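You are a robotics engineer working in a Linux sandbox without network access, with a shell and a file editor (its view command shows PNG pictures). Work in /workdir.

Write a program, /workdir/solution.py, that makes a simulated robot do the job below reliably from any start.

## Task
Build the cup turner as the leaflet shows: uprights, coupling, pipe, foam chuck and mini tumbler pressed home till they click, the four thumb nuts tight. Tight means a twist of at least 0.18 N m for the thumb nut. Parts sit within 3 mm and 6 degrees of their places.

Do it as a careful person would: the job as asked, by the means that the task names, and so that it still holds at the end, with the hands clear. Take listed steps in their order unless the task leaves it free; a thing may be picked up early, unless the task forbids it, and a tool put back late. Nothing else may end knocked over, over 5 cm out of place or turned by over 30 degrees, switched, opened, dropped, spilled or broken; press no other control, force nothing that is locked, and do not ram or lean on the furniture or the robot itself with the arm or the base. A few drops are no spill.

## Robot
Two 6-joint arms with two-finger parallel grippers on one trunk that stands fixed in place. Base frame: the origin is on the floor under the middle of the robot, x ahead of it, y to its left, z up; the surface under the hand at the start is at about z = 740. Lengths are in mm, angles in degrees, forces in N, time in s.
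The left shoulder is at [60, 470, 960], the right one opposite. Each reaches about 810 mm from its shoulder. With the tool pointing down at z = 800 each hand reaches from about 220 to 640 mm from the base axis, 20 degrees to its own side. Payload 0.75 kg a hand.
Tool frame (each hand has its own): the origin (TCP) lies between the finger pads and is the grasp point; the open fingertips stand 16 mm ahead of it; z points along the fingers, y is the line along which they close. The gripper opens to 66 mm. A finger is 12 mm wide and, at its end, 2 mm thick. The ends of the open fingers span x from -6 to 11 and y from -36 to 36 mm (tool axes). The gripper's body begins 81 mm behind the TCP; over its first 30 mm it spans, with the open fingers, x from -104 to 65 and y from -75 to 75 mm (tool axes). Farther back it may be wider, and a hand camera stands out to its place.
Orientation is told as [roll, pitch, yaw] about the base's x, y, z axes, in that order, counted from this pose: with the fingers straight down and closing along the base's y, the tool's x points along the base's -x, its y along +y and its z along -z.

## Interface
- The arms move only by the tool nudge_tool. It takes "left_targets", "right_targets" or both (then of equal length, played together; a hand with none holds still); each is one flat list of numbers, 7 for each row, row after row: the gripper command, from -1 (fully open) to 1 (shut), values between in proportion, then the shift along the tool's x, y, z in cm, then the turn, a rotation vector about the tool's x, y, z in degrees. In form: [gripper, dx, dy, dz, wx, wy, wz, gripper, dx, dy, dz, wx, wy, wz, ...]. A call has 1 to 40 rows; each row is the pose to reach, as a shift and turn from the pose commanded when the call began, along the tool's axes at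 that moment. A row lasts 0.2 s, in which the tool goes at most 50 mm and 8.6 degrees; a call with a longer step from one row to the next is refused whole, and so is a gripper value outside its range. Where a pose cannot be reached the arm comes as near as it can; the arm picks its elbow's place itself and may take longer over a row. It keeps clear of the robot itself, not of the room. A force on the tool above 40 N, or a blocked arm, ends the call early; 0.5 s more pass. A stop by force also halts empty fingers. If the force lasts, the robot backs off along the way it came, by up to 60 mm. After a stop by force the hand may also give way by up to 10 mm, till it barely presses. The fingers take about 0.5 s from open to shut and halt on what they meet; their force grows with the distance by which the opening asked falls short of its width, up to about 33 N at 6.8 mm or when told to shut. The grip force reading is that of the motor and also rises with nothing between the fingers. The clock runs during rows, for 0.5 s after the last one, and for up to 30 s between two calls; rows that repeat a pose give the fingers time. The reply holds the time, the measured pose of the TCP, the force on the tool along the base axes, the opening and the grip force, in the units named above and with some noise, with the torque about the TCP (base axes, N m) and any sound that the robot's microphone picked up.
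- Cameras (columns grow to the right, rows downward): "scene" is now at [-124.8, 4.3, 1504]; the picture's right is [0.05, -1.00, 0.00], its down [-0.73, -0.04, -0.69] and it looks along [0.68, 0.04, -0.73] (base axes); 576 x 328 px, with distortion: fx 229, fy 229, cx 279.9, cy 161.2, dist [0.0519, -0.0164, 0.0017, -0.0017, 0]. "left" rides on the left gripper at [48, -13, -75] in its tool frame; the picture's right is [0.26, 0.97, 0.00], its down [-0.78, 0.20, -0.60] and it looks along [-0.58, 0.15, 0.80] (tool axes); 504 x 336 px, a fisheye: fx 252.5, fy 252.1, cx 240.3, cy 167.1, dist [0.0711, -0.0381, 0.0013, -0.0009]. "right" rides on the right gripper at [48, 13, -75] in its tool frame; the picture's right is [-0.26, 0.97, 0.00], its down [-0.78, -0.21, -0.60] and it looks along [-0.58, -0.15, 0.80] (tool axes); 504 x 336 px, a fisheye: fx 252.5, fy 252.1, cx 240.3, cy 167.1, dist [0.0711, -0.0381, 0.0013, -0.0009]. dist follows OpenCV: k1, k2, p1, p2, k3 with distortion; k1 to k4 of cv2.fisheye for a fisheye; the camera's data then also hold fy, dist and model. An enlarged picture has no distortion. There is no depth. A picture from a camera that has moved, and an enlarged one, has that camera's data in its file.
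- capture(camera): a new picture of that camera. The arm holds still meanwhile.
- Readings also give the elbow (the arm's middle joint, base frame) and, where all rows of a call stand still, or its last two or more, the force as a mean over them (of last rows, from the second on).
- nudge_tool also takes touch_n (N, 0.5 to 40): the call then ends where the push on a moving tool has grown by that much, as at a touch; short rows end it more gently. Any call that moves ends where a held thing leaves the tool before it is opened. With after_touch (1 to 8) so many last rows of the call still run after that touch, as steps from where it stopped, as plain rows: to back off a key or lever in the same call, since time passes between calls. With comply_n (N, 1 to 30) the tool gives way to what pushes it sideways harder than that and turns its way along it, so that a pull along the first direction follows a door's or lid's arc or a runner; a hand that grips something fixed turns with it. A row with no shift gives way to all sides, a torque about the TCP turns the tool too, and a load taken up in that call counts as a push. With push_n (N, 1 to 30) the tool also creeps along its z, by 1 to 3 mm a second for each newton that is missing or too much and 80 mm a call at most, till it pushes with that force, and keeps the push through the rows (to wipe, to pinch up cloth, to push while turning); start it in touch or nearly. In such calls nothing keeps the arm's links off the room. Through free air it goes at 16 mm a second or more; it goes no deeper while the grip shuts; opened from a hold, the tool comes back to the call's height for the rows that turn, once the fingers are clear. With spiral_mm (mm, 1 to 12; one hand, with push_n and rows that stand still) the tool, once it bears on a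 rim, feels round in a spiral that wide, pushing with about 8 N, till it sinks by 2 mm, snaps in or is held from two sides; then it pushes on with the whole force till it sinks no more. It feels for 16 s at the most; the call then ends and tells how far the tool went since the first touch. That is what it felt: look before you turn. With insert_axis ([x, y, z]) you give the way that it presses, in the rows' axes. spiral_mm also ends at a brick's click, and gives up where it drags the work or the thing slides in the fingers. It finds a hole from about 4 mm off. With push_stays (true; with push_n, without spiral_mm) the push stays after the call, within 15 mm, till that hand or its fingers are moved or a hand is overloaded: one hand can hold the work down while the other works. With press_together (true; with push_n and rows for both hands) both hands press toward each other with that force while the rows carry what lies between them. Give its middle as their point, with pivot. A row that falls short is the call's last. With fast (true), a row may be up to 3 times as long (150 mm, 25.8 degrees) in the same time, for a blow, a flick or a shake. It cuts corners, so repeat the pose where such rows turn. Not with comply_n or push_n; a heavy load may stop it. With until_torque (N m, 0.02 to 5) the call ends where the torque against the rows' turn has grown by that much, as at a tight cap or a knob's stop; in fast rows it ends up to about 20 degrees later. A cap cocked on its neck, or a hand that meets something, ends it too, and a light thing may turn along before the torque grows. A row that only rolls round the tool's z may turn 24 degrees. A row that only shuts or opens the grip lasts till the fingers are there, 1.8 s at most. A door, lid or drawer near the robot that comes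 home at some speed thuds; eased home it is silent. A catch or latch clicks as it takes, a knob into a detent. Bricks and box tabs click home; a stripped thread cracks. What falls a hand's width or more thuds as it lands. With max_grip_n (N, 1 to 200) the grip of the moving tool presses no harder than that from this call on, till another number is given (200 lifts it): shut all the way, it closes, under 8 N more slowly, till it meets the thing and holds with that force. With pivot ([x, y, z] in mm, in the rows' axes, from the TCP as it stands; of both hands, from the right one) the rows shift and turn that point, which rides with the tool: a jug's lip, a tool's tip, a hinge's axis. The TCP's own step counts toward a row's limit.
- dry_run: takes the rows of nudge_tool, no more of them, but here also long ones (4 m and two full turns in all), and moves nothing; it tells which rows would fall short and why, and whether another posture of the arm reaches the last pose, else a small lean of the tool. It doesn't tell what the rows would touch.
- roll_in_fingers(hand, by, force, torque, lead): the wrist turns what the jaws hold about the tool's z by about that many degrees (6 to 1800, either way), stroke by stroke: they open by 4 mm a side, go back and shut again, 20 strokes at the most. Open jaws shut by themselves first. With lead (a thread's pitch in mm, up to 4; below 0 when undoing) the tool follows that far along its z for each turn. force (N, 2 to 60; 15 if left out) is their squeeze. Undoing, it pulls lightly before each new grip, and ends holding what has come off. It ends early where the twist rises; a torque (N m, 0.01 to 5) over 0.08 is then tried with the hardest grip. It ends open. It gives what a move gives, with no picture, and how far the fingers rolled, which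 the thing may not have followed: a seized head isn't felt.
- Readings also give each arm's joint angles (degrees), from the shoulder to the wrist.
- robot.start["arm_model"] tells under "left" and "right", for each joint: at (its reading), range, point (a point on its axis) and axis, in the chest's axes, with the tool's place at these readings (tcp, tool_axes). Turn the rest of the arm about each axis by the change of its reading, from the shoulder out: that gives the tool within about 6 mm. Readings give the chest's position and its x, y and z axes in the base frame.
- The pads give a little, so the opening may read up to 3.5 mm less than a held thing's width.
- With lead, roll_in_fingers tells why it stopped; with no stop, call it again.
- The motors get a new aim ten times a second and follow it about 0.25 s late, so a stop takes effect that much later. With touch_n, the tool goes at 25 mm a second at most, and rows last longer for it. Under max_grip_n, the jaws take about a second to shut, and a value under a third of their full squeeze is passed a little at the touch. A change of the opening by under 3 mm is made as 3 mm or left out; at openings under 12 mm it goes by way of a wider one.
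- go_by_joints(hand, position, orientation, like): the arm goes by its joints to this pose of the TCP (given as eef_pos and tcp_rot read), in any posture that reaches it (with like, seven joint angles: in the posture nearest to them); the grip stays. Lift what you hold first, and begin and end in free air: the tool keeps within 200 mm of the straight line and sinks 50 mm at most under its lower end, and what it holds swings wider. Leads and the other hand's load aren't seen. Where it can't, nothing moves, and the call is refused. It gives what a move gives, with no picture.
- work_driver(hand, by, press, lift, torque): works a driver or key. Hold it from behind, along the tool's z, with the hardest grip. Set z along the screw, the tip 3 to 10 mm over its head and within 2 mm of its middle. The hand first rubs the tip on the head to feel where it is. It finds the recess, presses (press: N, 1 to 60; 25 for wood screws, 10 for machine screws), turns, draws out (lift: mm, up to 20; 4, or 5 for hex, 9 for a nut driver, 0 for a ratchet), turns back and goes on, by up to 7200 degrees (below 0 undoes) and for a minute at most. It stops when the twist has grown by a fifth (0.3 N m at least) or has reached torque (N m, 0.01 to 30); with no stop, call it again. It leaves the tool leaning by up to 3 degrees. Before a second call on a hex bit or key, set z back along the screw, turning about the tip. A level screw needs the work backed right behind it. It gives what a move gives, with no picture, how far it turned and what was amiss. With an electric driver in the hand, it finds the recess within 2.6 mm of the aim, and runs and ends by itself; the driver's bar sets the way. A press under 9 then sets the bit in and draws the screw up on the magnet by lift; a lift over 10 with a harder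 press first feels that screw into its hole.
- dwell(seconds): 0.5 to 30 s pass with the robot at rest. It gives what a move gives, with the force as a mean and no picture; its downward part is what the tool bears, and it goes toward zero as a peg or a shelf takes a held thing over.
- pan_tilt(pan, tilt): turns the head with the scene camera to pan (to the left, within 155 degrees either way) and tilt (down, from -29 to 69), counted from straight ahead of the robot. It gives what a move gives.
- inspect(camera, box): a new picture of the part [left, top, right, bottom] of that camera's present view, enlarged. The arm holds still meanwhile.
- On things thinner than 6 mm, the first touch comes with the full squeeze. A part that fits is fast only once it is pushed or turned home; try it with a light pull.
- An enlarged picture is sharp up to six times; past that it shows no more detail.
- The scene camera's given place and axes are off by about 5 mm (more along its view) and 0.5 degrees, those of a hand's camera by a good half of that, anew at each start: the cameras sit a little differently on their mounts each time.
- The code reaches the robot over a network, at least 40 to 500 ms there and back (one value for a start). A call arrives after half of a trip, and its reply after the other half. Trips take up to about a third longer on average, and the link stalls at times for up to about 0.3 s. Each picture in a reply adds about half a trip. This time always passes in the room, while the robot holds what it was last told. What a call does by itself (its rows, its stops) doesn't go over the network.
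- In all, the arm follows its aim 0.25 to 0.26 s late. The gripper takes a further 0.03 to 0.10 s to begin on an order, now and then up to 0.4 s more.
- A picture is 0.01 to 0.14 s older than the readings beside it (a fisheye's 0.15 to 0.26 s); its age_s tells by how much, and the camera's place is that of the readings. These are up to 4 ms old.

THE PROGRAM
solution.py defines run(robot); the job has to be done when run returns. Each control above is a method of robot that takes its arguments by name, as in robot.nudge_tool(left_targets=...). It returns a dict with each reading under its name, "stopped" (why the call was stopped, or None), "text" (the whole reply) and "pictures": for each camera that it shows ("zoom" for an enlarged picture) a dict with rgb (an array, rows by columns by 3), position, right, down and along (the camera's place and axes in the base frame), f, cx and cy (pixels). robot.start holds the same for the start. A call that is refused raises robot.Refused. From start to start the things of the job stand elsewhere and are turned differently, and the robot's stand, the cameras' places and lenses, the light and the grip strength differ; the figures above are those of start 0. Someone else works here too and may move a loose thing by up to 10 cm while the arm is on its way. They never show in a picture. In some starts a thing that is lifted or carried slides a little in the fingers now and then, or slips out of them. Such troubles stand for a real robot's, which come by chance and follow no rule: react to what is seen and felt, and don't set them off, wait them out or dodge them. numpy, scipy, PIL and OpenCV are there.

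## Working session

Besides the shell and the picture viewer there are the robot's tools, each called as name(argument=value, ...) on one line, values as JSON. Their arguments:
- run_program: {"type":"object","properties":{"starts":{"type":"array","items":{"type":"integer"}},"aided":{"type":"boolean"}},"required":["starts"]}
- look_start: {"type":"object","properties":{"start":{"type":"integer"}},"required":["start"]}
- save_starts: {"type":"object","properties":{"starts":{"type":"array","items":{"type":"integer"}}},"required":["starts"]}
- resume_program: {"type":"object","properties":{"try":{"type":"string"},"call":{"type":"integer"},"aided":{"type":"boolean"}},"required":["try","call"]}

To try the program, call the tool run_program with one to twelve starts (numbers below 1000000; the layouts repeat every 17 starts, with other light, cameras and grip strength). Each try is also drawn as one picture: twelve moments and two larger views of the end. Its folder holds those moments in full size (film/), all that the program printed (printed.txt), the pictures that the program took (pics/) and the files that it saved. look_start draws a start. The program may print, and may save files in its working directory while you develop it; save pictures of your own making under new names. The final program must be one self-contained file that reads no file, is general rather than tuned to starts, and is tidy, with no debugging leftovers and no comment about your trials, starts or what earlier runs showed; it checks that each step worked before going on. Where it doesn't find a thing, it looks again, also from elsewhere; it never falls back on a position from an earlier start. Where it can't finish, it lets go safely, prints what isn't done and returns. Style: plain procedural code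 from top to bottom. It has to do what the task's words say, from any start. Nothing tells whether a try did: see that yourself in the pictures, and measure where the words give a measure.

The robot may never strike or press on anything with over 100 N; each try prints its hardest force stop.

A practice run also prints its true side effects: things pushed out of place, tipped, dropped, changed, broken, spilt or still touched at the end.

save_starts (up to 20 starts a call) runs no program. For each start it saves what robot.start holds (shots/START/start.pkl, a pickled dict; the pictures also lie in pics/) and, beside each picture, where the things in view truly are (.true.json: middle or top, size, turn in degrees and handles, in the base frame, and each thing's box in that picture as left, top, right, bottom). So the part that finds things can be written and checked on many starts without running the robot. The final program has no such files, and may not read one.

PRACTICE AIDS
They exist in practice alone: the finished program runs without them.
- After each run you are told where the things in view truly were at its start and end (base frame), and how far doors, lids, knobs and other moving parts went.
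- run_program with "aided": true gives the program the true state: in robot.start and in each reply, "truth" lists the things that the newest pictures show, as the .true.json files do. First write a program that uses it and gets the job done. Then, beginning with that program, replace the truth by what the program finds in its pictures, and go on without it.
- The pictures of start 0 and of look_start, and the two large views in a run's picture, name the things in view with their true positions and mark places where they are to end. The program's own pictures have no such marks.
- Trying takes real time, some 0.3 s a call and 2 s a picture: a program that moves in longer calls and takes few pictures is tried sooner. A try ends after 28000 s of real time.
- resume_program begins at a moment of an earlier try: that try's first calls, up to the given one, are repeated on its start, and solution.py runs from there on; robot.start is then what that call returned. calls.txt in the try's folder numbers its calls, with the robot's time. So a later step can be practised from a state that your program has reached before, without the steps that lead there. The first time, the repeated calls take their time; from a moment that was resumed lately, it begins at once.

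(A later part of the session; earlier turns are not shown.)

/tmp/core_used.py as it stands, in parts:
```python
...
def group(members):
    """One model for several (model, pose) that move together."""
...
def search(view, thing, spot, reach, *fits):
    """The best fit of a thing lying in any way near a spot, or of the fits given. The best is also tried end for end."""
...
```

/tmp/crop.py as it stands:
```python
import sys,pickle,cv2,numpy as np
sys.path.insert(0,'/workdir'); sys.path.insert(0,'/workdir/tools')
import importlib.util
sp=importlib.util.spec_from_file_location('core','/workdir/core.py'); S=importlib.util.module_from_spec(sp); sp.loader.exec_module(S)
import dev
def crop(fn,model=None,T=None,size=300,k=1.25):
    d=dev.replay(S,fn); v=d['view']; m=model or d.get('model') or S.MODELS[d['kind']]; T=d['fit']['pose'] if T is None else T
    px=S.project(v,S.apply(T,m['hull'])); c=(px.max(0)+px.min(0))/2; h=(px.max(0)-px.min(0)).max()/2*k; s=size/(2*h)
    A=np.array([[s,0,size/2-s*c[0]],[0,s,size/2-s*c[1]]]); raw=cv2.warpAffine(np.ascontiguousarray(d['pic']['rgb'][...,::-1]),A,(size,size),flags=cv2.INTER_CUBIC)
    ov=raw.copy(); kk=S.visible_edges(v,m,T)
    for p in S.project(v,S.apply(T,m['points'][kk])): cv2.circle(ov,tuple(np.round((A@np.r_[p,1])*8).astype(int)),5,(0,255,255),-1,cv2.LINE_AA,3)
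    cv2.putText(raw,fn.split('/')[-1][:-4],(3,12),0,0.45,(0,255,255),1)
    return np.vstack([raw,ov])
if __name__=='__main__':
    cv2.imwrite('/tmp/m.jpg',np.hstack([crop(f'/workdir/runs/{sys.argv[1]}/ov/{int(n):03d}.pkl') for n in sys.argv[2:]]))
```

```bash
cd /workdir; cat src/c_parts.py
```

```text
# ---------------------------------------------------------------- the parts

BASE_TOP, AXIS_HEIGHT, TENON, STUD_Y = 22.0, 79.7, 16.0, 40.0
MOTOR_X, PIPE_X, PAN_X, PEG_X, PEG_Y = -125.0, -8.0, 85.0, -65.5, 48.0
SIDES = (1, -1)


def off_the_ground(points):
    return points[:, 2] > 0.5


def base_model():
    pieces = [box((-160, 160), (-65, 65), (0, BASE_TOP))]
    pieces += [box((x - half, x + half), (-30.35, 30.35), (0, BASE_TOP), True) for x, half in ((MOTOR_X, 16.4), (PIPE_X, 10.4))]
    for s in SIDES:
        pieces += [rod("z", 4.4, 0, BASE_TOP, (PEG_X, s * PEG_Y), True),
                   box(sorted((PAN_X + s * 56.8, PAN_X + s * 61.8)), (-21.6, 21.6), (BASE_TOP, 26)),
                   box((PAN_X - 39.6, PAN_X + 39.6), sorted((s * 30, s * 35)), (BASE_TOP, 26))]
    return solid(pieces, 1.5, off_the_ground)


def upright_model(layers, height):
    """An upright of layers (from x, to x, the groove's radius), with two studs."""
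    side = np.array([(28, -TENON), (30, 2 - TENON), (30, 0), (50, 0), (50, AXIS_HEIGHT)])
    pieces = [prism("x", np.r_[side, arc((0, AXIS_HEIGHT), groove, 0, -180), side[::-1] * [-1, 1]], low, high) for low, high, groove in layers]
    top = height - TENON
    return solid(pieces + [lathe("z", [(AXIS_HEIGHT, 3), (top - 1, 3), (top, 2.2)], (0, s * STUD_Y)) for s in SIDES])


def clamp_model(half, height, groove):
    outline = np.r_[[(50, 0), (50, height), (-50, height), (-50, 0)], arc((0, 0), groove, 180, 0)]
    return solid([prism("x", outline, -half, half)] + [rod("z", 3.75, 0, height, (0, s * STUD_Y), True) for s in SIDES])


def nut_model():
    body = lathe("z", [(0, 7.6), (6.4, 7.6), (6.6, 13.95), (14.8, 13.95), (16, 12.95)], ripple=0.086)
    return solid([body, prism("z", 0.24 * body["rings"][2, :, :2], 0, 16, True)], 0.5)


def round_model(profile, bore=None, step=1.0):
    """A part that is round about z; a bore (radius, depth) opens at z = 0."""
    return solid([lathe("z", profile)] + ([rod("z", bore[0], 0, bore[1], cut=True)] if bore else []), step)


def tray_model(holders):
    pieces = [prism("z", rounded(115, 150, 2), 0, 9)]
    pieces += [box((x - a, x + a), (y - b, y + b), (9, height)) for x, y, a, b, height in holders]
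    return solid(pieces, 3, lambda points: (points[:, 2] > 8) & (np.abs(points[:, :2] / [113, 148]).max(1) > 1))


MODELS = {
    "leaflet": solid([prism("y", [(0, 0), (262, 152), (0, 250)], -212, 212)], 4, lambda points: points[:, 0] < 0.6 * points[:, 2] + 2),
    "base": base_model(),
    "cord peg": round_model([(0, 3), (1, 4), (69, 4), (70, 3)]),
    "drip pan": solid([prism("z", rounded(55, 28, 5), 0, 18), prism("z", rounded(53, 26, 3), 2, 18, True)]),
    "motor upright": upright_model([(-16, -11.7, 14.1), (-11.7, 11.7, 25.7), (11.7, 16, 14.1)], 149),
    "pipe upright": upright_model([(-10, 10, 11.2)], 135),
    "motor": round_model([(0, 23.4), (1.6, 25), (20.4, 25), (22, 23.4), (22, 4.9), (29, 4.9), (29, 3.45), (41, 3.45), (42, 2.5)]),
    "motor clamp": clamp_model(16, 36, 25.5),
    "pipe clamp": clamp_model(10, 22, 11.2),
    "washer": round_model([(0, 8.2), (3, 8.2)], (3.85, 3), 0.4),
    "thumb nut": nut_model(),
    "coupling": round_model([(0, 9), (20, 9), (20, 7.5), (29, 7.5), (32, 5.9)], (4.2, 14), 0.5),
    "pipe": round_model([(0, 13.3), (19.5, 13.3), (19.5, 10.7), (183, 10.7), (185, 9.2)], (8, 185), 1.5),
    "foam chuck": round_model([(0, 22), (38, 22), (44, 18.6)], (11.5, 30)),
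    "tumbler": round_model([(0, 27), (79, 27), (82, 24)], (24, 77)),
    "left tray": tray_model([(x, 89, 3, 30, 23) for x in (-100, -60, -22, 6)] + [(69, 89, 10, 30, 25), (63, -31, 8.5, 14, 27)]),
    "right tray": tray_model([(74, -50, 34, 13, 21)] + [(x, -120, a, a, height) for x in (-81, -27, 27, 81) for a, height in ((6, 14), (2, 22))]
                             + [(x, 38, 3, 28, 26) for x in (-86, -62, 18, 77)] + [(x, 116, 3, 15, 27) for x in (-65, 63)]),
}

# How many turns about its z leave a part as it was.
ROUND = 24
SYMMETRY = {"left tray": 2, "right tray": 2, "drip pan": 2, "motor upright": 2, "pipe upright": 2, "motor clamp": 2, "pipe clamp": 2,
            "thumb nut": 6, **dict.fromkeys(("cord peg", "motor", "washer", "coupling", "pipe", "foam chuck", "tumbler"), ROUND)}

# The ways a part can lie: which of its directions is up.
UPRIGHT, INVERTED, ON_FACE, ON_EDGE = (0, 0, 1), (0, 0, -1), (1, 0, 0), (0, 1, 0)
RESTS = {
    **dict.fromkeys(("leaflet", "base", "left tray", "right tray", "washer"), [UPRIGHT]),
    **dict.fromkeys(("motor upright", "pipe upright"), [UPRIGHT, ON_FACE, ON_EDGE]),
    **dict.fromkeys(("motor clamp", "pipe clamp"), [UPRIGHT, INVERTED, ON_FACE, ON_EDGE]),
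    **dict.fromkeys(("coupling", "foam chuck", "tumbler"), [ON_FACE, UPRIGHT, INVERTED]),
    "drip pan": [UPRIGHT, INVERTED, ON_EDGE, ON_FACE], "cord peg": [ON_FACE, UPRIGHT], "pipe": [(1, 0, 0.015)],
    "motor": [ON_FACE, UPRIGHT, (0.69, 0, -0.72)], "thumb nut": [UPRIGHT, INVERTED, ON_EDGE, (0, 0.81, 0.59)],
}

# Thumb nuts that have come off their pins also lean on them, or on the tray's rim, at any angle.
LEANS = {"thumb nut": [tuple(spin(axis, tilt) @ Z) for tilt in (14, 28, 44, 64, 90, 155) for axis in (X, Y)]}

LYING = turn(Y, 90)

# Where the parts are kept, in their tray's frame.
TRAYS = {
    "left tray": [("motor upright", shift(-80, 89, 9 + TENON)), ("pipe upright", shift(-8, 89, 9 + TENON)),
                  ("motor", shift(48, 89, 37) @ LYING), ("coupling", shift(53, -31, 30) @ LYING),
                  ("motor clamp", shift(-80, -31, 9)), ("pipe clamp", shift(-8, -31, 9))]
                 + [("washer", shift(x, -123, 19)) for x in (-81, -27, 27, 81)],
    "right tray": [("drip pan", shift(-50, -50, 9)), ("foam chuck", shift(-95, 38, 35) @ LYING),
                   ("tumbler", shift(5, 38, 40) @ LYING), ("pipe", shift(-96, 116, 32) @ LYING)]
                  + [("cord peg", shift(x, -50, 11)) for x in (56, 92)]
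                  + [("thumb nut", shift(x, -120, 14) @ turn(Z, 90)) for x in (-81, -27, 27, 81)],
}

FINGER_X, FINGER_TIP = 3.0, 16.0
TIP = np.array([FINGER_X, 0, FINGER_TIP])


def finger_section(side, back):
    """The corners of a shut finger's cross-section, some way back from its tip."""
    inner, outer = (4.73 + 0.36 * back, 0.1 + 0.099 * back), (4.73 + 0.208 * back, 2.5 + 0.421 * back)
    corners = [(FINGER_X + s * half, side * y, FINGER_TIP - back) for s, (half, y) in ((-1, inner), (1, inner), (1, outer), (-1, outer))]
    return corners[::-side]


FINGERS = [solid([wedge(finger_section(s, 0), finger_section(s, 60)), box((-25, 31), sorted((6 * s, 32 * s)), (-75, -42))],
                 0.5, lambda points: points[:, 2] > -25) for s in SIDES]
PALM = solid([box((-22, 22), (-75, 75), (-97, -72)), box((-112, 15), (-28, 28), (-135, -85)), box((38, 58), (-23, 23), (-90, -70)),
              box((-38, 38), (-38, 38), (-230, -97))], 8)


def fingers(opening):
    return group([(model, shift(0, s * opening / 2, 0)) for model, s in zip(FINGERS, SIDES)])
```

```bash
cd /workdir; L=runs/043_start65/log.txt; sed -n '/=== SEAT 16/,$p' $L | grep -vE "  settle|  roll|regrip|base\+|tray scene|held seen|push n" | cut -c1-200 | head -70; grep -E "station" $L | awk '{print $4,$5,$6,$7}' | uniq | head -30; grep calibrated $L
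```

```text
[696 1562s] === SEAT 16 thumb nut
[696 1562s] station [359.7 -34.5 739.2] base [359.7 -34.5 739.2] -93
[696 1562s] PLAN thumb nut right w 27 firm here tcp [ 316.7 -214.4  772.5] z [-0.02, 0.7, -0.71] x [-0.67, 0.52, 0.53] 0.6s
[699 1571s]   #303 thumb nut right sc 0.14 su 0 [ 3.9 -0.5 -5.5  0.5 -0.3  0.2] TRUE ([325.0, -204.0, 754.0], 0.0, 90) [ 320.4 -207.3  759.2] 0.4s
[699 1571s]   #304 search thumb nut right sc 0.57 su 1 ov 0.52 [ 323.1 -205.2  753. ] up [-0.0, -1.0, -0.01] 6.5s
[699 1571s] PLAN thumb nut right w 31  here tcp [ 323.  -216.4  764.2] z [0.01, 0.71, -0.7] x [-0.01, -0.7, -0.71] 2.5s
[701 1586s]   #305 thumb nut right sc 0.67 su 2 [-0.1  1.1  1.5  0.1 -0.3 -0.2] TRUE ([325.0, -204.0, 754.0], 0.0, 90) [ 323.  -204.1  754.5] 0.4s
[707 1595s]   shut tcp [ 322.1 -215.4  765.1] F [ 0.2 -0.1 -0.1] M [0.09, 0.03, 0.02] w 29.9 g 33.4
[708 1597s] PLAN thumb nut right w 31  stop tcp [ 298.9 -190.2  780.5] z [0.0, 0.71, -0.7] x [0.0, 0.7, 0.71] 2.7s
[710 1606s]   #306 thumb nut right sc 0.80 su 0 [-0.1 -0.3  0.4  0.1  0.2  0.1] TRUE ([299.0, -179.0, 793.0], 150.0, 1) [ 296.6 -180.5  794.1] 0.4s
[714 1613s] PLAN thumb nut right w 27 firm here tcp [ 299.4 -178.7  780.2] z [0.0, 0.0, -1.0] x [-1.0, -0.0, -0.0] 0.5s
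[716 1618s]   #307 thumb nut right sc 0.61 su 0 [-0.  -0.5 -0.3 -0.1  0.2 -0.2] TRUE ([302.0, -178.0, 769.0], 151.0, 0) [ 299.5 -179.2  769. ] 0.5s
[721 1626s]   shut tcp [ 299.2 -178.4  780.4] F [ 0.1  0.1 -0.1] M [-0.1, 0.06, 0.04] w 26.0 g 32.7
[722 1628s] PLAN thumb nut right w 27 firm seat tcp [399.8 -28.8 891.2] z [0.0, 0.0, -1.0] x [-0.89, -0.45, -0.0] 0.7s
[724 1632s]   #309 thumb nut right sc 0.59 su 0 [0.4 0.1 0.1 0.1 0.2 0.2] TRUE ([400.0, -25.0, 905.0], 177.0, 0) [399.8 -28.8 905.6] 0.3s
[724 1632s]   #310 thumb nut right sc 0.59 su 0 [0.4 0.1 0.1 0.2 0.2 0.2] TRUE ([400.0, -25.0, 905.0], 177.0, 0) [399.8 -28.8 905.6] 0.4s
[729 1639s]   #312 thumb nut right sc 0.58 su 0 [ 0.  -0.  -0.1 -0.  -0.  -0. ] TRUE ([401.0, -26.0, 891.0], 177.0, 1) [400.6 -29.8 891.5] 0.3s
[729 1639s]   #313 thumb nut right sc 0.58 su 0 [ 0.  -0.  -0.1 -0.  -0.  -0. ] TRUE ([401.0, -26.0, 891.0], 177.0, 1) [400.6 -29.8 891.5] 0.5s
[732 1645s]   work_in left 5.7 tcp [400.2 -29.6 891.8] F [-2.6 -2.1 -3.2] M [0.02, -0.08, -0.04] w 26.0 g 33.1
[751 1708s]   >> nudge_tool stopped in row 15 (right hand): the torque grew by the amount asked; the commanded pose is now the measured one ['stopped in row 15 (right hand): the torque grew by the amo
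[763 1724s]   #316 thumb nut right sc 0.56 su 2 [ 0.3 -0.4 -0.3  0.8  0.3 21.1] TRUE ([402.0, -24.0, 874.0], 133.0, 0) [399.9 -27.9 874.1] 0.6s
[763 1724s]   look_in_seat True 0.56 [ 0.1 -0.4 -0.   0.8  0.  21.1]
[763 1724s] SAVED 17 real 2583 cpu 504 {'real_nudge_tool': 1827, 'n_nudge_tool': 584, 'real_pan_tilt': 1, 'n_pan_tilt': 1, 'real_capture': 1, 'n_capture': 1, 'real_inspect': 236, 'n_inspect': 177}
[763 1724s] === SEAT 17 thumb nut
[763 1724s] station [364.  -68.  739.2] base [358.8 -29.3 739.2] -98
[769 1745s]   shut tcp [369.2  94.9 880.6] F [ 0.3 -0.8  0.2] M [0.25, 0.18, 0.06] w 30.8 g 32.7
[775 1753s] station [362.6 -65.1 739.2] base [362.6 -65.1 739.2] -91
[775 1753s] PLAN thumb nut right w 27 firm here tcp [ 336.2 -283.3  758.2] z [-0.01, 0.0, -1.0] x [-0.5, -0.87, 0.0] 0.7s
[778 1764s]   #319 thumb nut right sc 0.35 su 3 [ 0.  -0.4 -1.8 -2.3  1.3 -0.1] TRUE ([341.0, -281.0, 748.0], -29.0, 180) [ 336.2 -283.8  745.5] 0.3s
[778 1764s]   #320 search thumb nut right sc 0.52 su 0 ov 0.58 [ 337.1 -282.2  746.9] up [-0.0, -0.01, -1.0] 6.2s
[778 1764s] PLAN thumb nut right w 16  here tcp [ 345.3 -277.5  763.4] z [-0.43, -0.25, -0.87] x [-0.75, -0.44, 0.5] 10.0s
[780 1784s]   #321 thumb nut right sc 0.50 su 0 [-0.2 -0.8 -0.1 -0.2 -0.2  0.1] TRUE ([341.0, -281.0, 748.0], -29.0, 180) [ 336.8 -283.   746.9] 0.2s
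[784 1790s]   shut tcp [ 346.7 -277.2  766.1] F [0.1 0.1 0.6] M [0.03, 0.07, -0.01] w 13.6 g 33.0
[785 1792s] PLAN thumb nut right w 16  stop tcp [ 314.7 -226.3  785.2] z [-0.43, 0.75, -0.5] x [0.25, -0.43, -0.87] 11.0s
[787 1808s]   #322 thumb nut right sc 0.15 su 7 [-0.2  0.1 -3.1 -0.2  0.   0. ] TRUE ([310.0, -209.0, 795.0], 31.0, 91) [ 307.2 -211.8  796.5] 0.4s
[787 1808s]   #323 thumb nut right sc 0.16 su 1 [-0.4  0.4 -3.2 -0.   0.1 -0. ] TRUE ([310.0, -209.0, 795.0], 31.0, 91) [ 307.  -211.5  796.4] 0.6s
[787 1808s]   #324 thumb nut right sc 0.15 su 0 [-0.4  0.6 -3.2 -0.1  0.1  0. ] TRUE ([310.0, -209.0, 795.0], 31.0, 91) [ 306.9 -211.3  796.4] 0.6s
[787 1808s]   #325 thumb nut right sc 0.14 su 6 [-0.8  0.9 -0.9 15.3  8.9  0.1] TRUE ([310.0, -209.0, 795.0], 31.0, 91) [ 307.3 -212.3  795.5] 0.6s
[787 1808s]   #326 thumb nut right sc 0.16 su 4 [-1.6  2.6 -3.3  9.7  5.9  0.2] TRUE ([310.0, -209.0, 795.0], 31.0, 91) [ 305.7 -209.3  799.7] 0.6s
[787 1808s]   #327 thumb nut right sc 0.10 su 2 [-0.6  0.6  3.9  7.2  4.4  0. ] TRUE ([310.0, -209.0, 795.0], 31.0, 91) [ 308.8 -214.9  798.2] 0.7s
[787 1808s]   #328 thumb nut right sc 0.16 su 0 [-1.2  2.1 -0.7 -2.1 -1.3  0. ] TRUE ([310.0, -209.0, 795.0], 31.0, 91) [ 306.9 -211.   805.4] 0.5s
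[787 1808s]   #329 thumb nut right sc 0.12 su 4 [-2.   3.4  6.9  9.   5.1  0.1] TRUE ([310.0, -209.0, 795.0], 31.0, 91) [ 309.1 -214.9  800.4] 0.6s
[787 1808s]   #330 thumb nut right sc 0.23 su 6 [ 2.  -3.5  8.7 12.7  7.3  0. ] TRUE ([310.0, -209.0, 795.0], 31.0, 91) [ 311.4 -218.9  817.1] 0.5s
[791 1820s] PLAN thumb nut right w 16  here tcp [ 314.5 -223.9  786.7] z [-0.35, 0.62, -0.7] x [0.36, -0.6, -0.71] 7.6s
[793 1829s]   #331 thumb nut right sc 0.44 su 2 [-4.1  1.4  0.3  0.2  0.3 -0.5] TRUE ([307.0, -210.0, 775.0], 30.0, 90) [ 303.6 -210.5  775.3] 0.6s
[793 1829s]   #332 search thumb nut right sc 0.44 su 0 ov 0.51 [ 303.6 -210.5  775.2] up [0.01, -1.0, 0.02] 6.4s
[798 1844s]   >> nudge_tool None ['heard: thud']
[798 1844s]   shut tcp [ 310.7 -222.2  786.7] F [ 0.5 -0.  -0.8] M [0.03, 0.05, 0.06] w 0.0 g 25.6
[800 1847s] PRINT Setback: the thumb nut was missed by the fingers.
[809 1854s]   #335 search thumb nut scene sc 0.21 su 1 ov 0.00 [ 324.7 -195.4  772.5] up [-0.08, 0.82, 0.57] 2.9s
[810 1854s]   #336 search thumb nut scene sc 0.35 su 5 ov -0.01 [507.3 -66.3 750.1] up [-0.31, -0.52, 0.8] 4.0s
[811 1854s]   #337 search thumb nut scene sc 0.35 su 0 ov -0.00 [519.3  75.8 748.6] up [0.19, 0.14, 0.97] 2.3s
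[812 1854s]   #338 search thumb nut scene sc 0.48 su 2 ov -0.00 [ 588.  -504.9  758.1] up [0.7, -0.02, 0.71] 4.4s
[813 1854s]   #339 search thumb nut scene sc 0.38 su 1 ov -0.00 [414.5  76.9 771.5] up [-0.11, -0.27, 0.96] 4.0s
[814 1854s]   #340 search thumb nut scene sc 0.45 su 0 ov -0.00 [352.7 -54.3 767.8] up [1.0, 0.0, -0.03] 3.9s
[815 1854s]   #341 search thumb nut scene sc 0.41 su 1 ov 0.01 [412.9  15.3 769.2] up [-0.1, 0.07, 0.99] 3.4s
[818 1885s]   #342 search thumb nut right sc 0.13 su 0 ov -0.01 [ 355.8 -101.6  861.6] up [1.0, -0.0, -0.07] 6.9s
[819 1885s]   #343 search thumb nut right sc 0.19 su 0 ov 0.01 [ 365.5 -310.   762.7] up [1.0, 0.02, -0.07] 9.2s
[820 1885s]   #344 search thumb nut right sc 0.02 su 0 ov 0.00 [ 435.  -411.6  762.9] up [1.0, -0.0, -0.02] 8.0s
[821 1885s]   #345 search thumb nut right sc 0.16 su 1 ov 0.01 [ 503.6 -309.2  762.9] up [0.99, 0.0, -0.17] 5.7s
[822 1885s]   #346 search thumb nut right sc 0.16 su 1 ov 0.01 [ 493.4 -308.8  762.8] up [0.99, 0.0, -0.17] 5.8s
[823 1885s]   #347 search thumb nut right sc 0.09 su 0 ov -0.00 [ 512.4 -348.3  772.5] up [-0.01, -0.88, 0.48] 8.5s
[827 1937s]   #348 search thumb nut left sc 0.22 su 0 ov -0.00 [471.5 189.1 780.5] up [0.99, 0.1, -0.06] 7.8s
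[828 1937s]   #349 search thumb nut left sc 0.19 su 0 ov 0.01 [358.7 156.9 760.5] up [0.0, -0.9, 0.43] 9.1s
[829 1937s]   #350 search thumb nut left sc 0.17 su 0 ov 0.01 [629.9 191.3 760.7] up [-0.0, -0.91, 0.42] 8.4s
[830 1937s]   #351 search thumb nut left sc 0.16 su 0 ov -0.00 [537.8 139.6 760.8] up [1.0, 0.02, 0.04] 7.5s
[831 1937s]   #352 search thumb nut left sc 0.04 su 0 ov 0.00 [383.3 238.7 761.6] up [-0.04, 1.0, 0.02] 7.8s
[832 1937s]   #353 search thumb nut left sc 0.16 su 0 ov 0.01 [358.4 253.5 761. ] up [0.9, -0.01, 0.43] 6.6s
[836 1993s]   #354 search thumb nut right sc 0.19 su 1 ov -0.00 [377.4 -55.  765.6] up [0.12, -0.33, 0.94] 9.1s
[837 1993s]   #355 search thumb nut right sc 0.17 su 0 ov 0.01 [ 373.9 -312.   760.9] up [0.92, -0.01, 0.38] 8.9s
[364. -38. 739.2] base
[363.7 -39. 739.2] base
[363.6 -41. 739.2] base
[363.8 -39.9 739.2] base
[363.1 -39.6 739.2] base
[363.9 -39.9 739.2] base
[363.5 -41.9 739.2] base
[363.7 -41.2 739.2] base
[364.6 -41.4 739.2] base
[364.5 -40.5 739.2] base
[364.2 -40.3 739.2] base
[366.6 -39.8 739.2] base
[366.5 -37.2 739.2] base
[366.5 -37. 739.2] base
[365.6 -36.3 739.2] base
[358.8 -35.9 739.2] base
[359.4 -36.3 739.2] base
[359.7 -34.5 739.2] base
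[364. -68. 739.2] base
[362.6 -65.1 739.2] base
[ 364. -128. 739.2]
[ 365.5 -126.9 739.2]
[ 364. -123.7 739.2]
[38 97s] calibrated {'left': [0.9, -0.5, 0.2, -4.1, -0.6, 1.1], 'right': [-0.1, 0.2, -0.3, -1.4, 2.1, -2.1]} table 739.2 front 302
```

View /workdir/runs/043_start65/film.png

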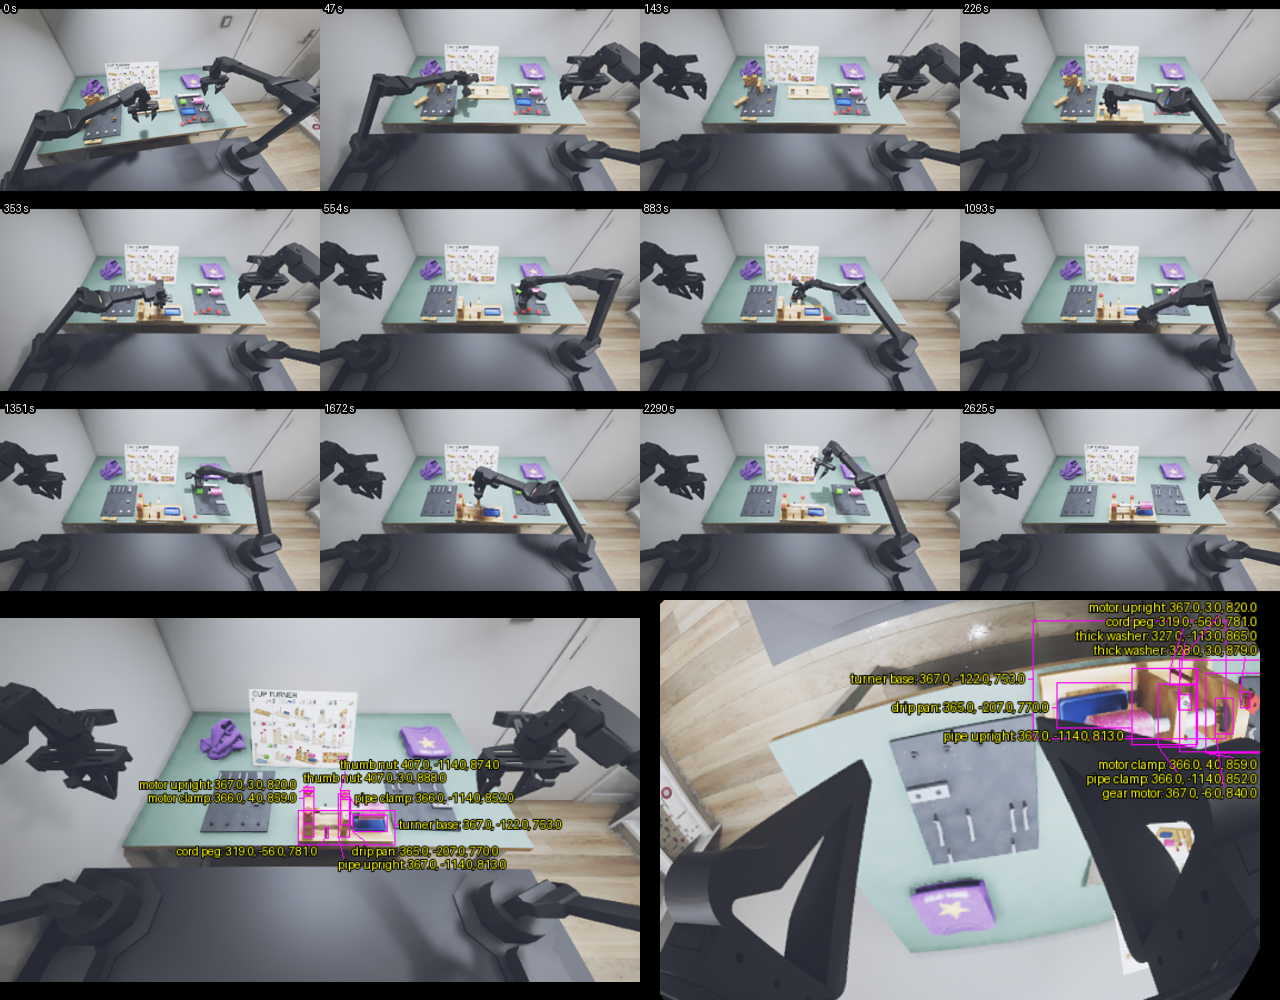

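```bash
cd /workdir; cat > /tmp/t2.py <<'E'
import re,glob
for fn in sorted(glob.glob('runs/03[3-9]*/log.txt')+glob.glob('runs/04*/log.txt')):
    L=open(fn).read().split('\n'); seat=None; seq=[]; out=[]
    for l in L:
        m=re.search(r'=== SEAT (\d+)',l)
        if m:
            if seq: out.append(f"{seat}:"+' '.join(seq))
            seat=m.group(1); seq=[]
        m=re.search(r'roll (\d+) (\w+) j5 \S+ dq \S+ twist (\S+)',l)
        if m:
            if int(m.group(1))<=10: seq.append(m.group(3).replace('-0.','.'))
            elif m.group(2)=='True': seq.append('S')
            elif seq: seq.append('R')
    if out: print(fn[5:16],' | '.join(out))
print()
import numpy as np
for fn in sorted(glob.glob('runs/03[3-9]*/log.txt')+glob.glob('runs/04*/log.txt')):
    L=open(fn).read().split('\n'); h0=None; snap=False
    for l in L:
        m=re.search(r'=== SEAT (\d+) (.*)',l)
        if m: seat=m.group(2)
        m=re.search(r'hold_down tcp \[(.*?)\] F \[(.*?)\]',l)
        if m: h0=np.array(m.group(1).split(),float); f0=m.group(2)
        if 'heard: snap' in l: snap=True
        m=re.search(r'push n\d+ f(\d+) .* F \[(.*?)\] help \[(.*?)\] \[(.*?)\]',l)
        if m: last=m
        if 'work_in left' in l:
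            if h0 is not None: print(fn[5:16],seat[:8],'snap' if snap else 'NO','f',last.group(1),'F',last.group(2).split()[1],'z0',h0[2].round(),'moved',(np.array(last.group(3).split(),float)-h0).round(1),'hF',last.group(4).split(),'F0',f0.split())
            h0=None; snap=False
E
python3 /tmp/t2.py | sort -k2,2 -s
```

```text
035_start19 9:S .25 .27 .34 S .43 S .55 | 10:S .20 .31 .40 S .43 S .52 S .64 | 16:S .21 .30 .34 S .41
035_start24 9:S .29 .26 .36 S .47 S .59 S .43 | 10:S .27 .30 .33 .41 S .48 S .54 S .61 S .66 | 16:S .31 .23 .67 | 17:S .28 .57
035_start38 9:S .25 .37 S .44 S .52 S .59 | 10:S .26 .26 .38 S .46 S .52 S .64 | 16:S .23 .27 .39 S .48 S .54 S .56 | 17:S .25 .36
036_start17 9:S .22 .33 S .45 S .53 S .64 | 10:S .25 .34 S .38 S .49 S .59 | 16:S .28 .30 .35 S .43 S .47
036_start26 9:S .21 .22 .36 S .47 S .56 S .60 | 10:S .25 .34 S .43 S .54 S .62
036_start31 9:S .21 .32 .38 S .48 S .55 | 10:S .30 .31 .37 S .46 S .57 S .60 | 16:S .25 .33 S .46 S .47 | 17:S .16 .24 .31 .37 S .44 S .53 S .58
037_start41 9:S .23 .32 .42 | 10:S .20 .35 | 16:S .14 .23 .23 .50 | 17:S .19 .30 .34
037_start42 9:S .19 .27 .37 | 10:S .25 .30 .35 | 16:S .21 .30 .33 .41 | 17:S .28 .34
037_start43 9:S .22 .33 .39 | 10:S .25 .33 .39
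037_start47 9:S .22 .27 .38 | 10:S .24 .27 .37 | 16:S .21 .30 .35
041_start44 9:S .25 .32 .36 | 10:S .22 .33 .32 .33 | 16:S .26 .32 .38 | 17:S .27 .27 .40
041_start45 9:S .25 .33 .32 .40 | 10:S .20 .27 .37 | 16:S .24 .33 | 17:S .25 .31 .38
041_start46 9:S .27 .28 .27 .45 | 10:S .19 .31 .33 | 16:S .21 .31 .37 | 17:S .26 .32 .35
041_start49 9:S .18 .32 .37 | 10:S .23 .43 | 16:S .23 .36 | 17:S .23 .30 .37
043_start58 9:S .23 .35 | 10:S .29 .24 .38 | 16:S .24 .21 .21 .24 .20 .14 .21 .21 .26 R S .35
043_start64 9:S .22 .29 .34 | 10:S .26 .29 .32 .41 | 16:S .18 .25 .30 .35 | 17:S .21 .30 .37
043_start65 9:S .20 .31 .36 | 10:S .20 .29 .34 | 16:S .26 .30 .29 .35
035_start19 coupling snap f 16 F -18.7 z0 777.0 moved [0.1 0.  0.1] hF ['0.2', '12.1', '22.6'] F0 ['-0.8', '-3.9', '19.6']
035_start24 coupling snap f 12 F -21.4 z0 777.0 moved [-0.4 -2.7  0. ] hF ['0.', '9.1', '16.4'] F0 ['-0.3', '0.3', '16.9']
035_start38 coupling snap f 12 F -19.1 z0 778.0 moved [-0.6 -1.7 -0.2] hF ['1.2', '10.1', '16.2'] F0 ['3.4', '2.1', '21.6']
036_start17 coupling snap f 16 F -18.2 z0 778.0 moved [-0.2 -1.1 -0.1] hF ['0.4', '12.6', '21.6'] F0 ['-1.', '-2.', '16.7']
036_start26 coupling snap f 16 F -12. z0 778.0 moved [-0.5 -4.7  0.3] hF ['-2.', '12.1', '18.7'] F0 ['0.5', '3.9', '21.1']
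036_start31 coupling snap f 12 F -22.9 z0 777.0 moved [-0.3 -0.5  0. ] hF ['-0.3', '9.9', '18.2'] F0 ['3.1', '1.6', '19.3']
037_start41 coupling snap f 16 F -12.6 z0 777.0 moved [-0.7 -0.6  0. ] hF ['0.', '11.5', '19.'] F0 ['2.', '1.2', '19.4']
037_start42 coupling snap f 16 F -10.7 z0 778.0 moved [-0.5 -0.9 -0.1] hF ['-0.1', '12.6', '19.6'] F0 ['3.2', '4.3', '22.5']
037_start43 coupling snap f 12 F -17.9 z0 778.0 moved [-0.3 -0.2  0.1] hF ['5.4', '17.2', '19.2'] F0 ['1.2', '0.8', '19.4']
037_start47 coupling snap f 16 F -15.6 z0 780.0 moved [-0.5 -3.5 -0.1] hF ['1.', '12.5', '20.6'] F0 ['6.5', '8.', '18.9']
041_start44 coupling snap f 12 F -19.2 z0 778.0 moved [-0.5 -1.5  0.1] hF ['4.5', '15.9', '20.1'] F0 ['-1.1', '-1.5', '19.6']
041_start45 coupling snap f 16 F -14.1 z0 777.0 moved [-0.8 -7.1  0.2] hF ['0.3', '12.7', '19.1'] F0 ['1.1', '3.1', '20.']
041_start46 coupling snap f 12 F -16.3 z0 778.0 moved [-0.5 -1.9  0.3] hF ['0.4', '10.6', '17.3'] F0 ['-4.', '-6.', '18.8']
041_start49 coupling snap f 12 F -13. z0 778.0 moved [-0.4 -0.7 -0.2] hF ['2.9', '15.9', '20.6'] F0 ['6.', '7.9', '21.4']
043_start58 coupling snap f 16 F -23.5 z0 777.0 moved [-1.2 -2.2  0. ] hF ['3.4', '15.2', '17.8'] F0 ['5.8', '6.2', '18.9']
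043_start64 coupling snap f 16 F -15.8 z0 779.0 moved [  0.5 -11.2  -2.6] hF ['-0.2', '6.6', '20.9'] F0 ['7.2', '9.2', '16.']
043_start65 coupling snap f 12 F -21.2 z0 777.0 moved [-0.3 -1.2  0.1] hF ['1.2', '14.', '22.1'] F0 ['2.7', '2.5', '24.5']
036_start26 foam chu snap f 0 F -15. z0 893.0 moved [0.2 0.5 0.1] hF ['1.6', '-1.3', '21.6'] F0 ['2.5', '-3.8', '23.7']
036_start31 foam chu snap f 4 F -17. z0 893.0 moved [ 0.   0.4 -0.2] hF ['3.3', '1.5', '24.3'] F0 ['3.2', '-3.2', '20.3']
037_start41 foam chu snap f 8 F -15.6 z0 893.0 moved [-0.1  0.2  0. ] hF ['0.3', '9.7', '20.'] F0 ['5.7', '-7.1', '20.1']
037_start42 foam chu snap f 4 F -15.8 z0 894.0 moved [-0.2  0.1  0.1] hF ['2.5', '4.7', '22.1'] F0 ['2.5', '-1.5', '23.']
037_start47 foam chu snap f 4 F -18.1 z0 894.0 moved [ 0.   0.1 -0.1] hF ['1.', '5.5', '21.'] F0 ['3.3', '-1.8', '20.6']
041_start44 foam chu snap f 8 F -22. z0 894.0 moved [-0.1  0.  -0.1] hF ['2.5', '6.3', '25.9'] F0 ['1.4', '-1.6', '19.']
041_start45 foam chu snap f 4 F -13.4 z0 893.0 moved [ 0.   0.1 -0.1] hF ['2.4', '3.3', '21.7'] F0 ['2.5', '-0.6', '19.2']
041_start46 foam chu snap f 12 F -13.3 z0 895.0 moved [-0.2  0.2  0.1] hF ['2.1', '6.1', '26.3'] F0 ['3.5', '-2.5', '23.9']
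041_start49 foam chu snap f 4 F -2.1 z0 893.0 moved [-0.2  0.1  0. ] hF ['1.7', '4.7', '20.7'] F0 ['2.', '0.', '22.6']
043_start64 foam chu snap f 4 F -19.3 z0 893.0 moved [ 0.   0.2 -0.1] hF ['0.6', '5.9', '22.2'] F0 ['3.', '-1.6', '23.5']
043_start65 foam chu snap f 8 F -14.7 z0 893.0 moved [ 0.1  0.  -0.1] hF ['-0.1', '10.', '20.9'] F0 ['0.9', '-0.9', '19.5']
035_start19 pipe snap f 0 F -22.3 z0 778.0 moved [0.4 0.6 0. ] hF ['0.2', '2.', '25.2'] F0 ['2.2', '-0.2', '23.4']
035_start24 pipe snap f 0 F -13.2 z0 889.0 moved [ 0.   0.9 -0.3] hF ['1.7', '-0.8', '17.6'] F0 ['3.3', '-2.3', '17.1']
035_start38 pipe snap f 4 F -17.2 z0 777.0 moved [ 0.4 -0.4  0. ] hF ['-0.8', '5.3', '23.5'] F0 ['2.7', '1.', '24.6']
036_start17 pipe snap f 4 F -9.3 z0 776.0 moved [ 0.4  0.2 -0.1] hF ['3.5', '0.9', '25.6'] F0 ['1.2', '-1.1', '23.1']
036_start26 pipe snap f 8 F -23.6 z0 777.0 moved [ 0.2  0.  -0.1] hF ['-1.6', '7.2', '26.4'] F0 ['1.7', '-2.2', '22.3']
036_start31 pipe snap f 12 F -26.7 z0 775.0 moved [-4.1 -3.5 -0.1] hF ['1.1', '9.1', '22.9'] F0 ['1.7', '-1.2', '20.9']
037_start41 pipe snap f 4 F -5.9 z0 890.0 moved [ 0.1  0.2 -0.1] hF ['3.', '2.6', '24.5'] F0 ['0.4', '-1.1', '23.4']
037_start42 pipe snap f 4 F 0.7 z0 891.0 moved [ 0.   0.2 -0.1] hF ['2.4', '3.6', '23.1'] F0 ['1.7', '0.4', '21.7']
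037_start43 pipe snap f 0 F -24.8 z0 775.0 moved [ 0.   0.5 -0.1] hF ['2.8', '0.9', '24.1'] F0 ['5.6', '-1.6', '24.1']
037_start47 pipe snap f 16 F -20.8 z0 781.0 moved [-0.4 -5.4 -0.6] hF ['2.4', '13.1', '20.8'] F0 ['7.7', '8.6', '17.3']
041_start44 pipe snap f 8 F -22.1 z0 891.0 moved [ 0.1  0.4 -0.1] hF ['1.3', '5.3', '22.9'] F0 ['3.3', '-0.5', '22.2']
041_start45 pipe snap f 16 F -21.5 z0 777.0 moved [-0.2 -4.3 -0.1] hF ['-0.8', '7.8', '22.1'] F0 ['0.', '0.', '17.2']
041_start46 pipe snap f 0 F -30. z0 891.0 moved [ 0.3  0.7 -0.1] hF ['0.7', '0.9', '22.5'] F0 ['2.', '-1.4', '23.4']
041_start49 pipe snap f 0 F -20.8 z0 890.0 moved [ 0.1  0.4 -0.1] hF ['-0.4', '2.9', '22.6'] F0 ['-0.8', '1.8', '24.2']
043_start58 pipe snap f 0 F -15.7 z0 890.0 moved [-0.7  0.5 -0.1] hF ['1.5', '0.2', '21.7'] F0 ['3.2', '-1.', '22.2']
043_start64 pipe NO f 12 F -8.5 z0 777.0 moved [ -0.6 -19.4 -26.9] hF ['-0.9', '2.4', '4.7'] F0 ['-1.', '0.6', '15.9']
043_start64 pipe NO f 0 F -7.4 z0 737.0 moved [-1.6 -2.1 -2.8] hF ['-0.9', '-0.9', '0.6'] F0 ['0.9', '1.1', '1.2']
043_start64 pipe NO f 0 F -7.5 z0 739.0 moved [-1.2 -0.1 -1.5] hF ['-1.8', '-0.2', '4.9'] F0 ['-1.7', '-1.5', '4.1']
043_start64 pipe snap f 12 F -16.4 z0 779.0 moved [-0.9 -4.9 -0.6] hF ['-2.8', '7.', '20.'] F0 ['2.2', '4.', '16.1']
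043_start65 pipe snap f 8 F -25.5 z0 775.0 moved [-4.4 -3.5 -0.4] hF ['2.7', '5.4', '22.2'] F0 ['2.8', '-1.8', '21.8']
035_start24 tumbler NO f 0 F -3.6 z0 894.0 moved [-0.5  0.6 -0.2] hF ['3.5', '-3.2', '19.4'] F0 ['3.8', '-2.', '19.2']
035_start24 tumbler NO f 28 F -25.4 z0 894.0 moved [ -6.9 -13.8   0. ] hF ['7.', '12.5', '19.7'] F0 ['4.', '-4.3', '20.2']
035_start24 tumbler NO f 4 F -9.5 z0 894.0 moved [ 0.1  0.  -0.1] hF ['1.9', '1.9', '18.8'] F0 ['-0.9', '3.', '16.7']
035_start38 tumbler NO f 0 F -5.5 z0 894.0 moved [-0.4  0.3  0. ] hF ['3.1', '-2.5', '19.7'] F0 ['4.4', '-2.8', '23.6']
035_start38 tumbler NO f 24 F -37.4 z0 894.0 moved [-0.2 -1.2 -0.1] hF ['1.2', '18.1', '21.2'] F0 ['3.5', '-1.9', '26.1']
035_start38 tumbler NO f 4 F -12.8 z0 894.0 moved [ 0.   0.4 -0.2] hF ['0.', '5.8', '25.7'] F0 ['1.5', '-0.3', '26.2']
036_start26 tumbler snap f 20 F -19.6 z0 893.0 moved [ 0.3 -0.6 -0.2] hF ['1.2', '13.9', '24.8'] F0 ['-0.7', '0.2', '19.8']
036_start31 tumbler snap f 16 F -23.3 z0 893.0 moved [ 0.2  0.1 -0.3] hF ['3.4', '9.9', '23.8'] F0 ['1.8', '-3.5', '21.3']
037_start41 tumbler snap f 20 F -24. z0 893.0 moved [-0.9 -2.4 -0.1] hF ['0.', '14.7', '16.9'] F0 ['0.8', '-1.4', '17.']
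037_start42 tumbler snap f 16 F -20.1 z0 894.0 moved [-0.1  0.   0. ] hF ['2.2', '12.6', '23.5'] F0 ['1.2', '-1.8', '21.8']
037_start47 tumbler snap f 16 F -16.9 z0 894.0 moved [-0.3  0.1 -0.1] hF ['-3.2', '15.1', '18.8'] F0 ['4.5', '-1.9', '20.7']
041_start44 tumbler NO f 16 F -26.8 z0 894.0 moved [0.1 0.3 0.2] hF ['1.8', '12.1', '28.'] F0 ['3.6', '-1.7', '22.3']
041_start44 tumbler snap f 12 F -16. z0 894.0 moved [ 0.   0.2 -0.1] hF ['0.3', '9.', '24.1'] F0 ['-0.3', '-0.6', '18.1']
041_start45 tumbler snap f 12 F -24.4 z0 893.0 moved [0.2 0.1 0. ] hF ['2.9', '10.5', '23.'] F0 ['2.8', '-1.1', '19.']
041_start46 tumbler snap f 20 F -27. z0 895.0 moved [ 0.1 -0.1  0. ] hF ['2.2', '13.', '26.6'] F0 ['3.3', '-3.9', '24.4']
041_start49 tumbler snap f 16 F -21.8 z0 894.0 moved [0.  0.2 0. ] hF ['2.', '12.9', '24.7'] F0 ['1.5', '-0.4', '17.4']
043_start64 tumbler NO f 28 F -33.8 z0 893.0 moved [-1.1 -6.6  0.1] hF ['4.8', '14.2', '20.8'] F0 ['3.6', '-1.3', '19.4']
043_start64 tumbler NO f 28 F -28.4 z0 893.0 moved [ 0.4 -1.2 -0.1] hF ['1.5', '20.3', '24.9'] F0 ['3.7', '-2.6', '23.2']
043_start64 tumbler NO f 28 F -33.6 z0 893.0 moved [ 0.1 -0.9 -0.1] hF ['5.3', '19.9', '25.8'] F0 ['6.', '-2.9', '19.9']
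043_start64 tumbler NO f 28 F -29.4 z0 893.0 moved [-28.7 -45.4 -18.9] hF ['5.7', '18.4', '22.3'] F0 ['5.8', '-3.1', '22.5']
043_start64 tumbler NO f 0 F -5.8 z0 869.0 moved [-0.4 -0.5 -0.5] hF ['4.', '-2.2', '14.'] F0 ['4.7', '-4.2', '16.8']
043_start64 tumbler NO f 0 F -4.4 z0 868.0 moved [-0.1 -0.1 -0.2] hF ['1.3', '-1.2', '11.2'] F0 ['0.4', '-0.6', '9.5']
043_start65 tumbler snap f 20 F -22.8 z0 893.0 moved [-0.2  0.1  0. ] hF ['2.2', '13.9', '22.'] F0 ['6.4', '-7.2', '23.3']
```

```bash
cd /workdir; cat src/b_solids.py | sed -n 1,110p; grep -hE "#[0-9]+ (tumbler|foam chuck) (right|scene) " runs/041_start45/log.txt runs/043_start65/log.txt | cut -c1-100; python3 /tmp/crop.py 043_start64 251 254 256 257 377
```

```text
# ---------------------------------------------------------------- solid models

CELL = 0.2
AXES = {"x": [1, 2, 0], "y": [2, 0, 1], "z": [0, 1, 2]}


def distance_field(outline):
    corner = outline.min(0) - 10
    size = np.ceil((outline.max(0) + 10 - corner) / CELL).astype(int)
    inside = np.zeros(size[::-1], np.uint8)
    cv2.fillPoly(inside, [np.round((outline - corner) / CELL * 16).astype(np.int32)], 1, shift=4)
    field = cv2.distanceTransform(1 - inside, cv2.DIST_L2, 5) - cv2.distanceTransform(inside, cv2.DIST_L2, 5)
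    return corner, (field + inside) * CELL


def prism(axis, outline, low, high, cut=False):
    """An outline drawn across an axis (y-z for x, z-x for y, x-y for z), reaching from low to high along it."""
    outline = np.array(outline, float)
    rings = np.stack([np.c_[outline, np.full(len(outline), float(h))] for h in (low, high)])
    return dict(order=AXES[axis], centre=None, span=(low, high), field=distance_field(outline), rings=rings, cut=cut)


def lathe(axis, profile, centre=(0, 0), ripple=0.0):
    """A body of revolution; its profile lists (place along the axis, radius). A ripple gives it six lobes."""
    profile, count = np.array(profile, float), 96 if ripple else 48
    ring = arc((0, 0), 1, 0, 360 - 360 / count, count) * (1 + ripple * np.cos(12 * np.pi * np.arange(count) / count))[:, None]
    rings = np.stack([np.c_[centre + r * ring, np.full(count, h)] for h, r in profile])
    outline = np.r_[profile, profile[::-1] * [1, -1]]
    return dict(order=AXES[axis], centre=np.array(centre, float), ripple=ripple, field=distance_field(outline), rings=rings, cut=False)


def wedge(near, far):
    """A convex body between two matching rings of corners."""
    rings = np.array([near, far], float)
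    return dict(order=AXES["z"], planes=ConvexHull(rings.reshape(-1, 3)).equations, rings=rings, cut=False)


def box(x, y, z, cut=False):
    return prism("z", [(x[0], y[0]), (x[1], y[0]), (x[1], y[1]), (x[0], y[1])], *z, cut)


def rod(axis, radius, low, high, centre=(0, 0), cut=False):
    return prism(axis, arc(centre, radius, 0, 352.5, 48), low, high, cut)


def arc(centre, radius, first, last, count=17):
    a = np.radians(np.linspace(first, last, count))
    return np.c_[np.cos(a), np.sin(a)] * radius + centre


def rounded(half_x, half_y, radius):
    signs = [(1, 1), (-1, 1), (-1, -1), (1, -1)]
    return np.vstack([arc(np.multiply(s, (half_x - radius, half_y - radius)), radius, 90 * k, 90 * k + 90, 7)
                      for k, s in enumerate(signs)])


def piece_distance(piece, points):
    if "planes" in piece:
        return (points @ piece["planes"][:, :3].T + piece["planes"][:, 3]).max(-1)
    a, b, c = (points[..., k] for k in piece["order"])
    if piece["centre"] is not None:
        lobes = 1 + piece["ripple"] * np.cos(6 * np.arctan2(b, a)) if piece["ripple"] else 1
        a, b = c, np.hypot(a - piece["centre"][0], b - piece["centre"][1]) / lobes
    corner, field = piece["field"]
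    a, b = (a - corner[0]) / CELL, (b - corner[1]) / CELL
    i, j = np.clip(a, 0, field.shape[1] - 1), np.clip(b, 0, field.shape[0] - 1)
    d = field[(j + 0.5).astype(int), (i + 0.5).astype(int)] + CELL * np.hypot(a - i, b - j)
    if piece["centre"] is not None:
        return d
    beyond = np.maximum(piece["span"][0] - c, c - piece["span"][1])
    return np.where(np.minimum(d, beyond) > 0, np.hypot(d, beyond), np.maximum(d, beyond))


def distance(model, points):
    """Signed distance of points, given in the model's frame, from its surface."""
    total = np.full(points.shape[:-1], 1e3)
    for piece in model["pieces"]:
        d = piece_distance(piece, points)
        total = np.maximum(total, -d) if piece["cut"] else np.minimum(total, d)
    return total


def piece_edges(piece, step):
    """Points along the edges of a piece's mesh: place, direction and the normals of the two faces that meet there."""
    ring = piece["rings"][..., np.argsort(piece["order"])]
    onward = np.roll(ring, -1, 1)
    faces = unit(np.cross(onward[1:] - ring[:-1], ring[1:] - onward[:-1]))
    cap = unit(np.cross(ring[0], onward[0]).sum(0)) * np.ones_like(ring[:1])
    capped = np.r_[cap, -faces, -cap]
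    lines = [(ring, onward, capped[:-1], capped[1:]), (ring[:-1], ring[1:], faces, np.roll(faces, 1, 1))]
    first, last, left, right = (np.concatenate([line[k].reshape(-1, 3) for line in lines]) for k in range(4))
    length = norm(last - first)
    ends = np.cumsum(length)
    places = np.arange(step / 2, ends[-1], step)
    k = np.searchsorted(ends, places)
    points = last[k] + (first - last)[k] * ((ends[k] - places) / length[k])[:, None]
    return points, unit(last - first)[k], left[k], right[k]


def with_bounds(model, points):
    low, high = points.min(0), points.max(0)
    return dict(model, low=low, high=high, middle=(low + high) / 2, radius=norm(high - low) / 2,
                corners=np.array(list(itertools.product(*zip(low, high)))))


def solid(pieces, step=1.0, shown=lambda points: True):
    """A model made of pieces that are added or cut away in turn; shown picks the edges that pictures show well."""
    for piece in pieces:
        if piece["cut"]:
[40 88s]   #53 foam chuck scene sc 0.77 su 3 [ 2.8 -0.6  0.3 -0.  -0.  -0.2] 0.1s
[40 88s]   #54 tumbler scene sc 0.68 su 1 [ 0.6 -0.7  0.2  0.2 -0.1  0.4] 0.2s
[731 1478s]   #274 foam chuck right sc 0.08 su 4 [ 3.2 -5.2 -0.3  0.1 -0.  -0.3] 0.4s
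[742 1492s]   #279 foam chuck right sc 0.68 su 10 [ 14.4  -1.8 -10.6   3.    0.5   3.3] 0.6s
[744 1497s]   #281 foam chuck right sc 0.77 su 3 [-0.4 -0.5  1.4 -0.1 -2.8  0.3] 0.4s
[759 1522s]   #283 foam chuck right sc 0.67 su 4 [ 0.3  1.5 -1.1  0.5 -0.1 -0.7] 0.3s
[762 1526s]   #285 foam chuck right sc 0.65 su 0 [ 0.  -0.  -0.  -0.1 -0.  -0. ] 0.3s
[776 1552s]   #286 tumbler right sc 0.61 su 2 [ 2.3  0.6  1.2 -0.2 -0.1 -0.5] 0.4s
[40 97s]   #52 foam chuck scene sc 0.53 su 1 [ 1.9 -0.1  0.2 -0.1  0.   0.1] 0.1s
[40 97s]   #53 tumbler scene sc 0.61 su 0 [ 0.  -0.8  0.  -0.  -0.  -0.4] 0.2s
[937 2487s]   #411 foam chuck right sc 0.68 su 4 [-3.1  0.3  2.   0.1 -0.2  0.2] 0.2s
[952 2513s]   #413 foam chuck right sc 0.63 su 2 [-0.3 -0.9  0.6 -0.   0.1 -0.1] 0.3s
[955 2517s]   #415 foam chuck right sc 0.63 su 0 [-0.1 -0.   0.1 -0.   0.   0.1] 0.3s
[970 2546s]   #416 tumbler right sc 0.53 su 1 [-1.4 -0.5 -0.4  0.2 -0.   0.7] 0.4s
```

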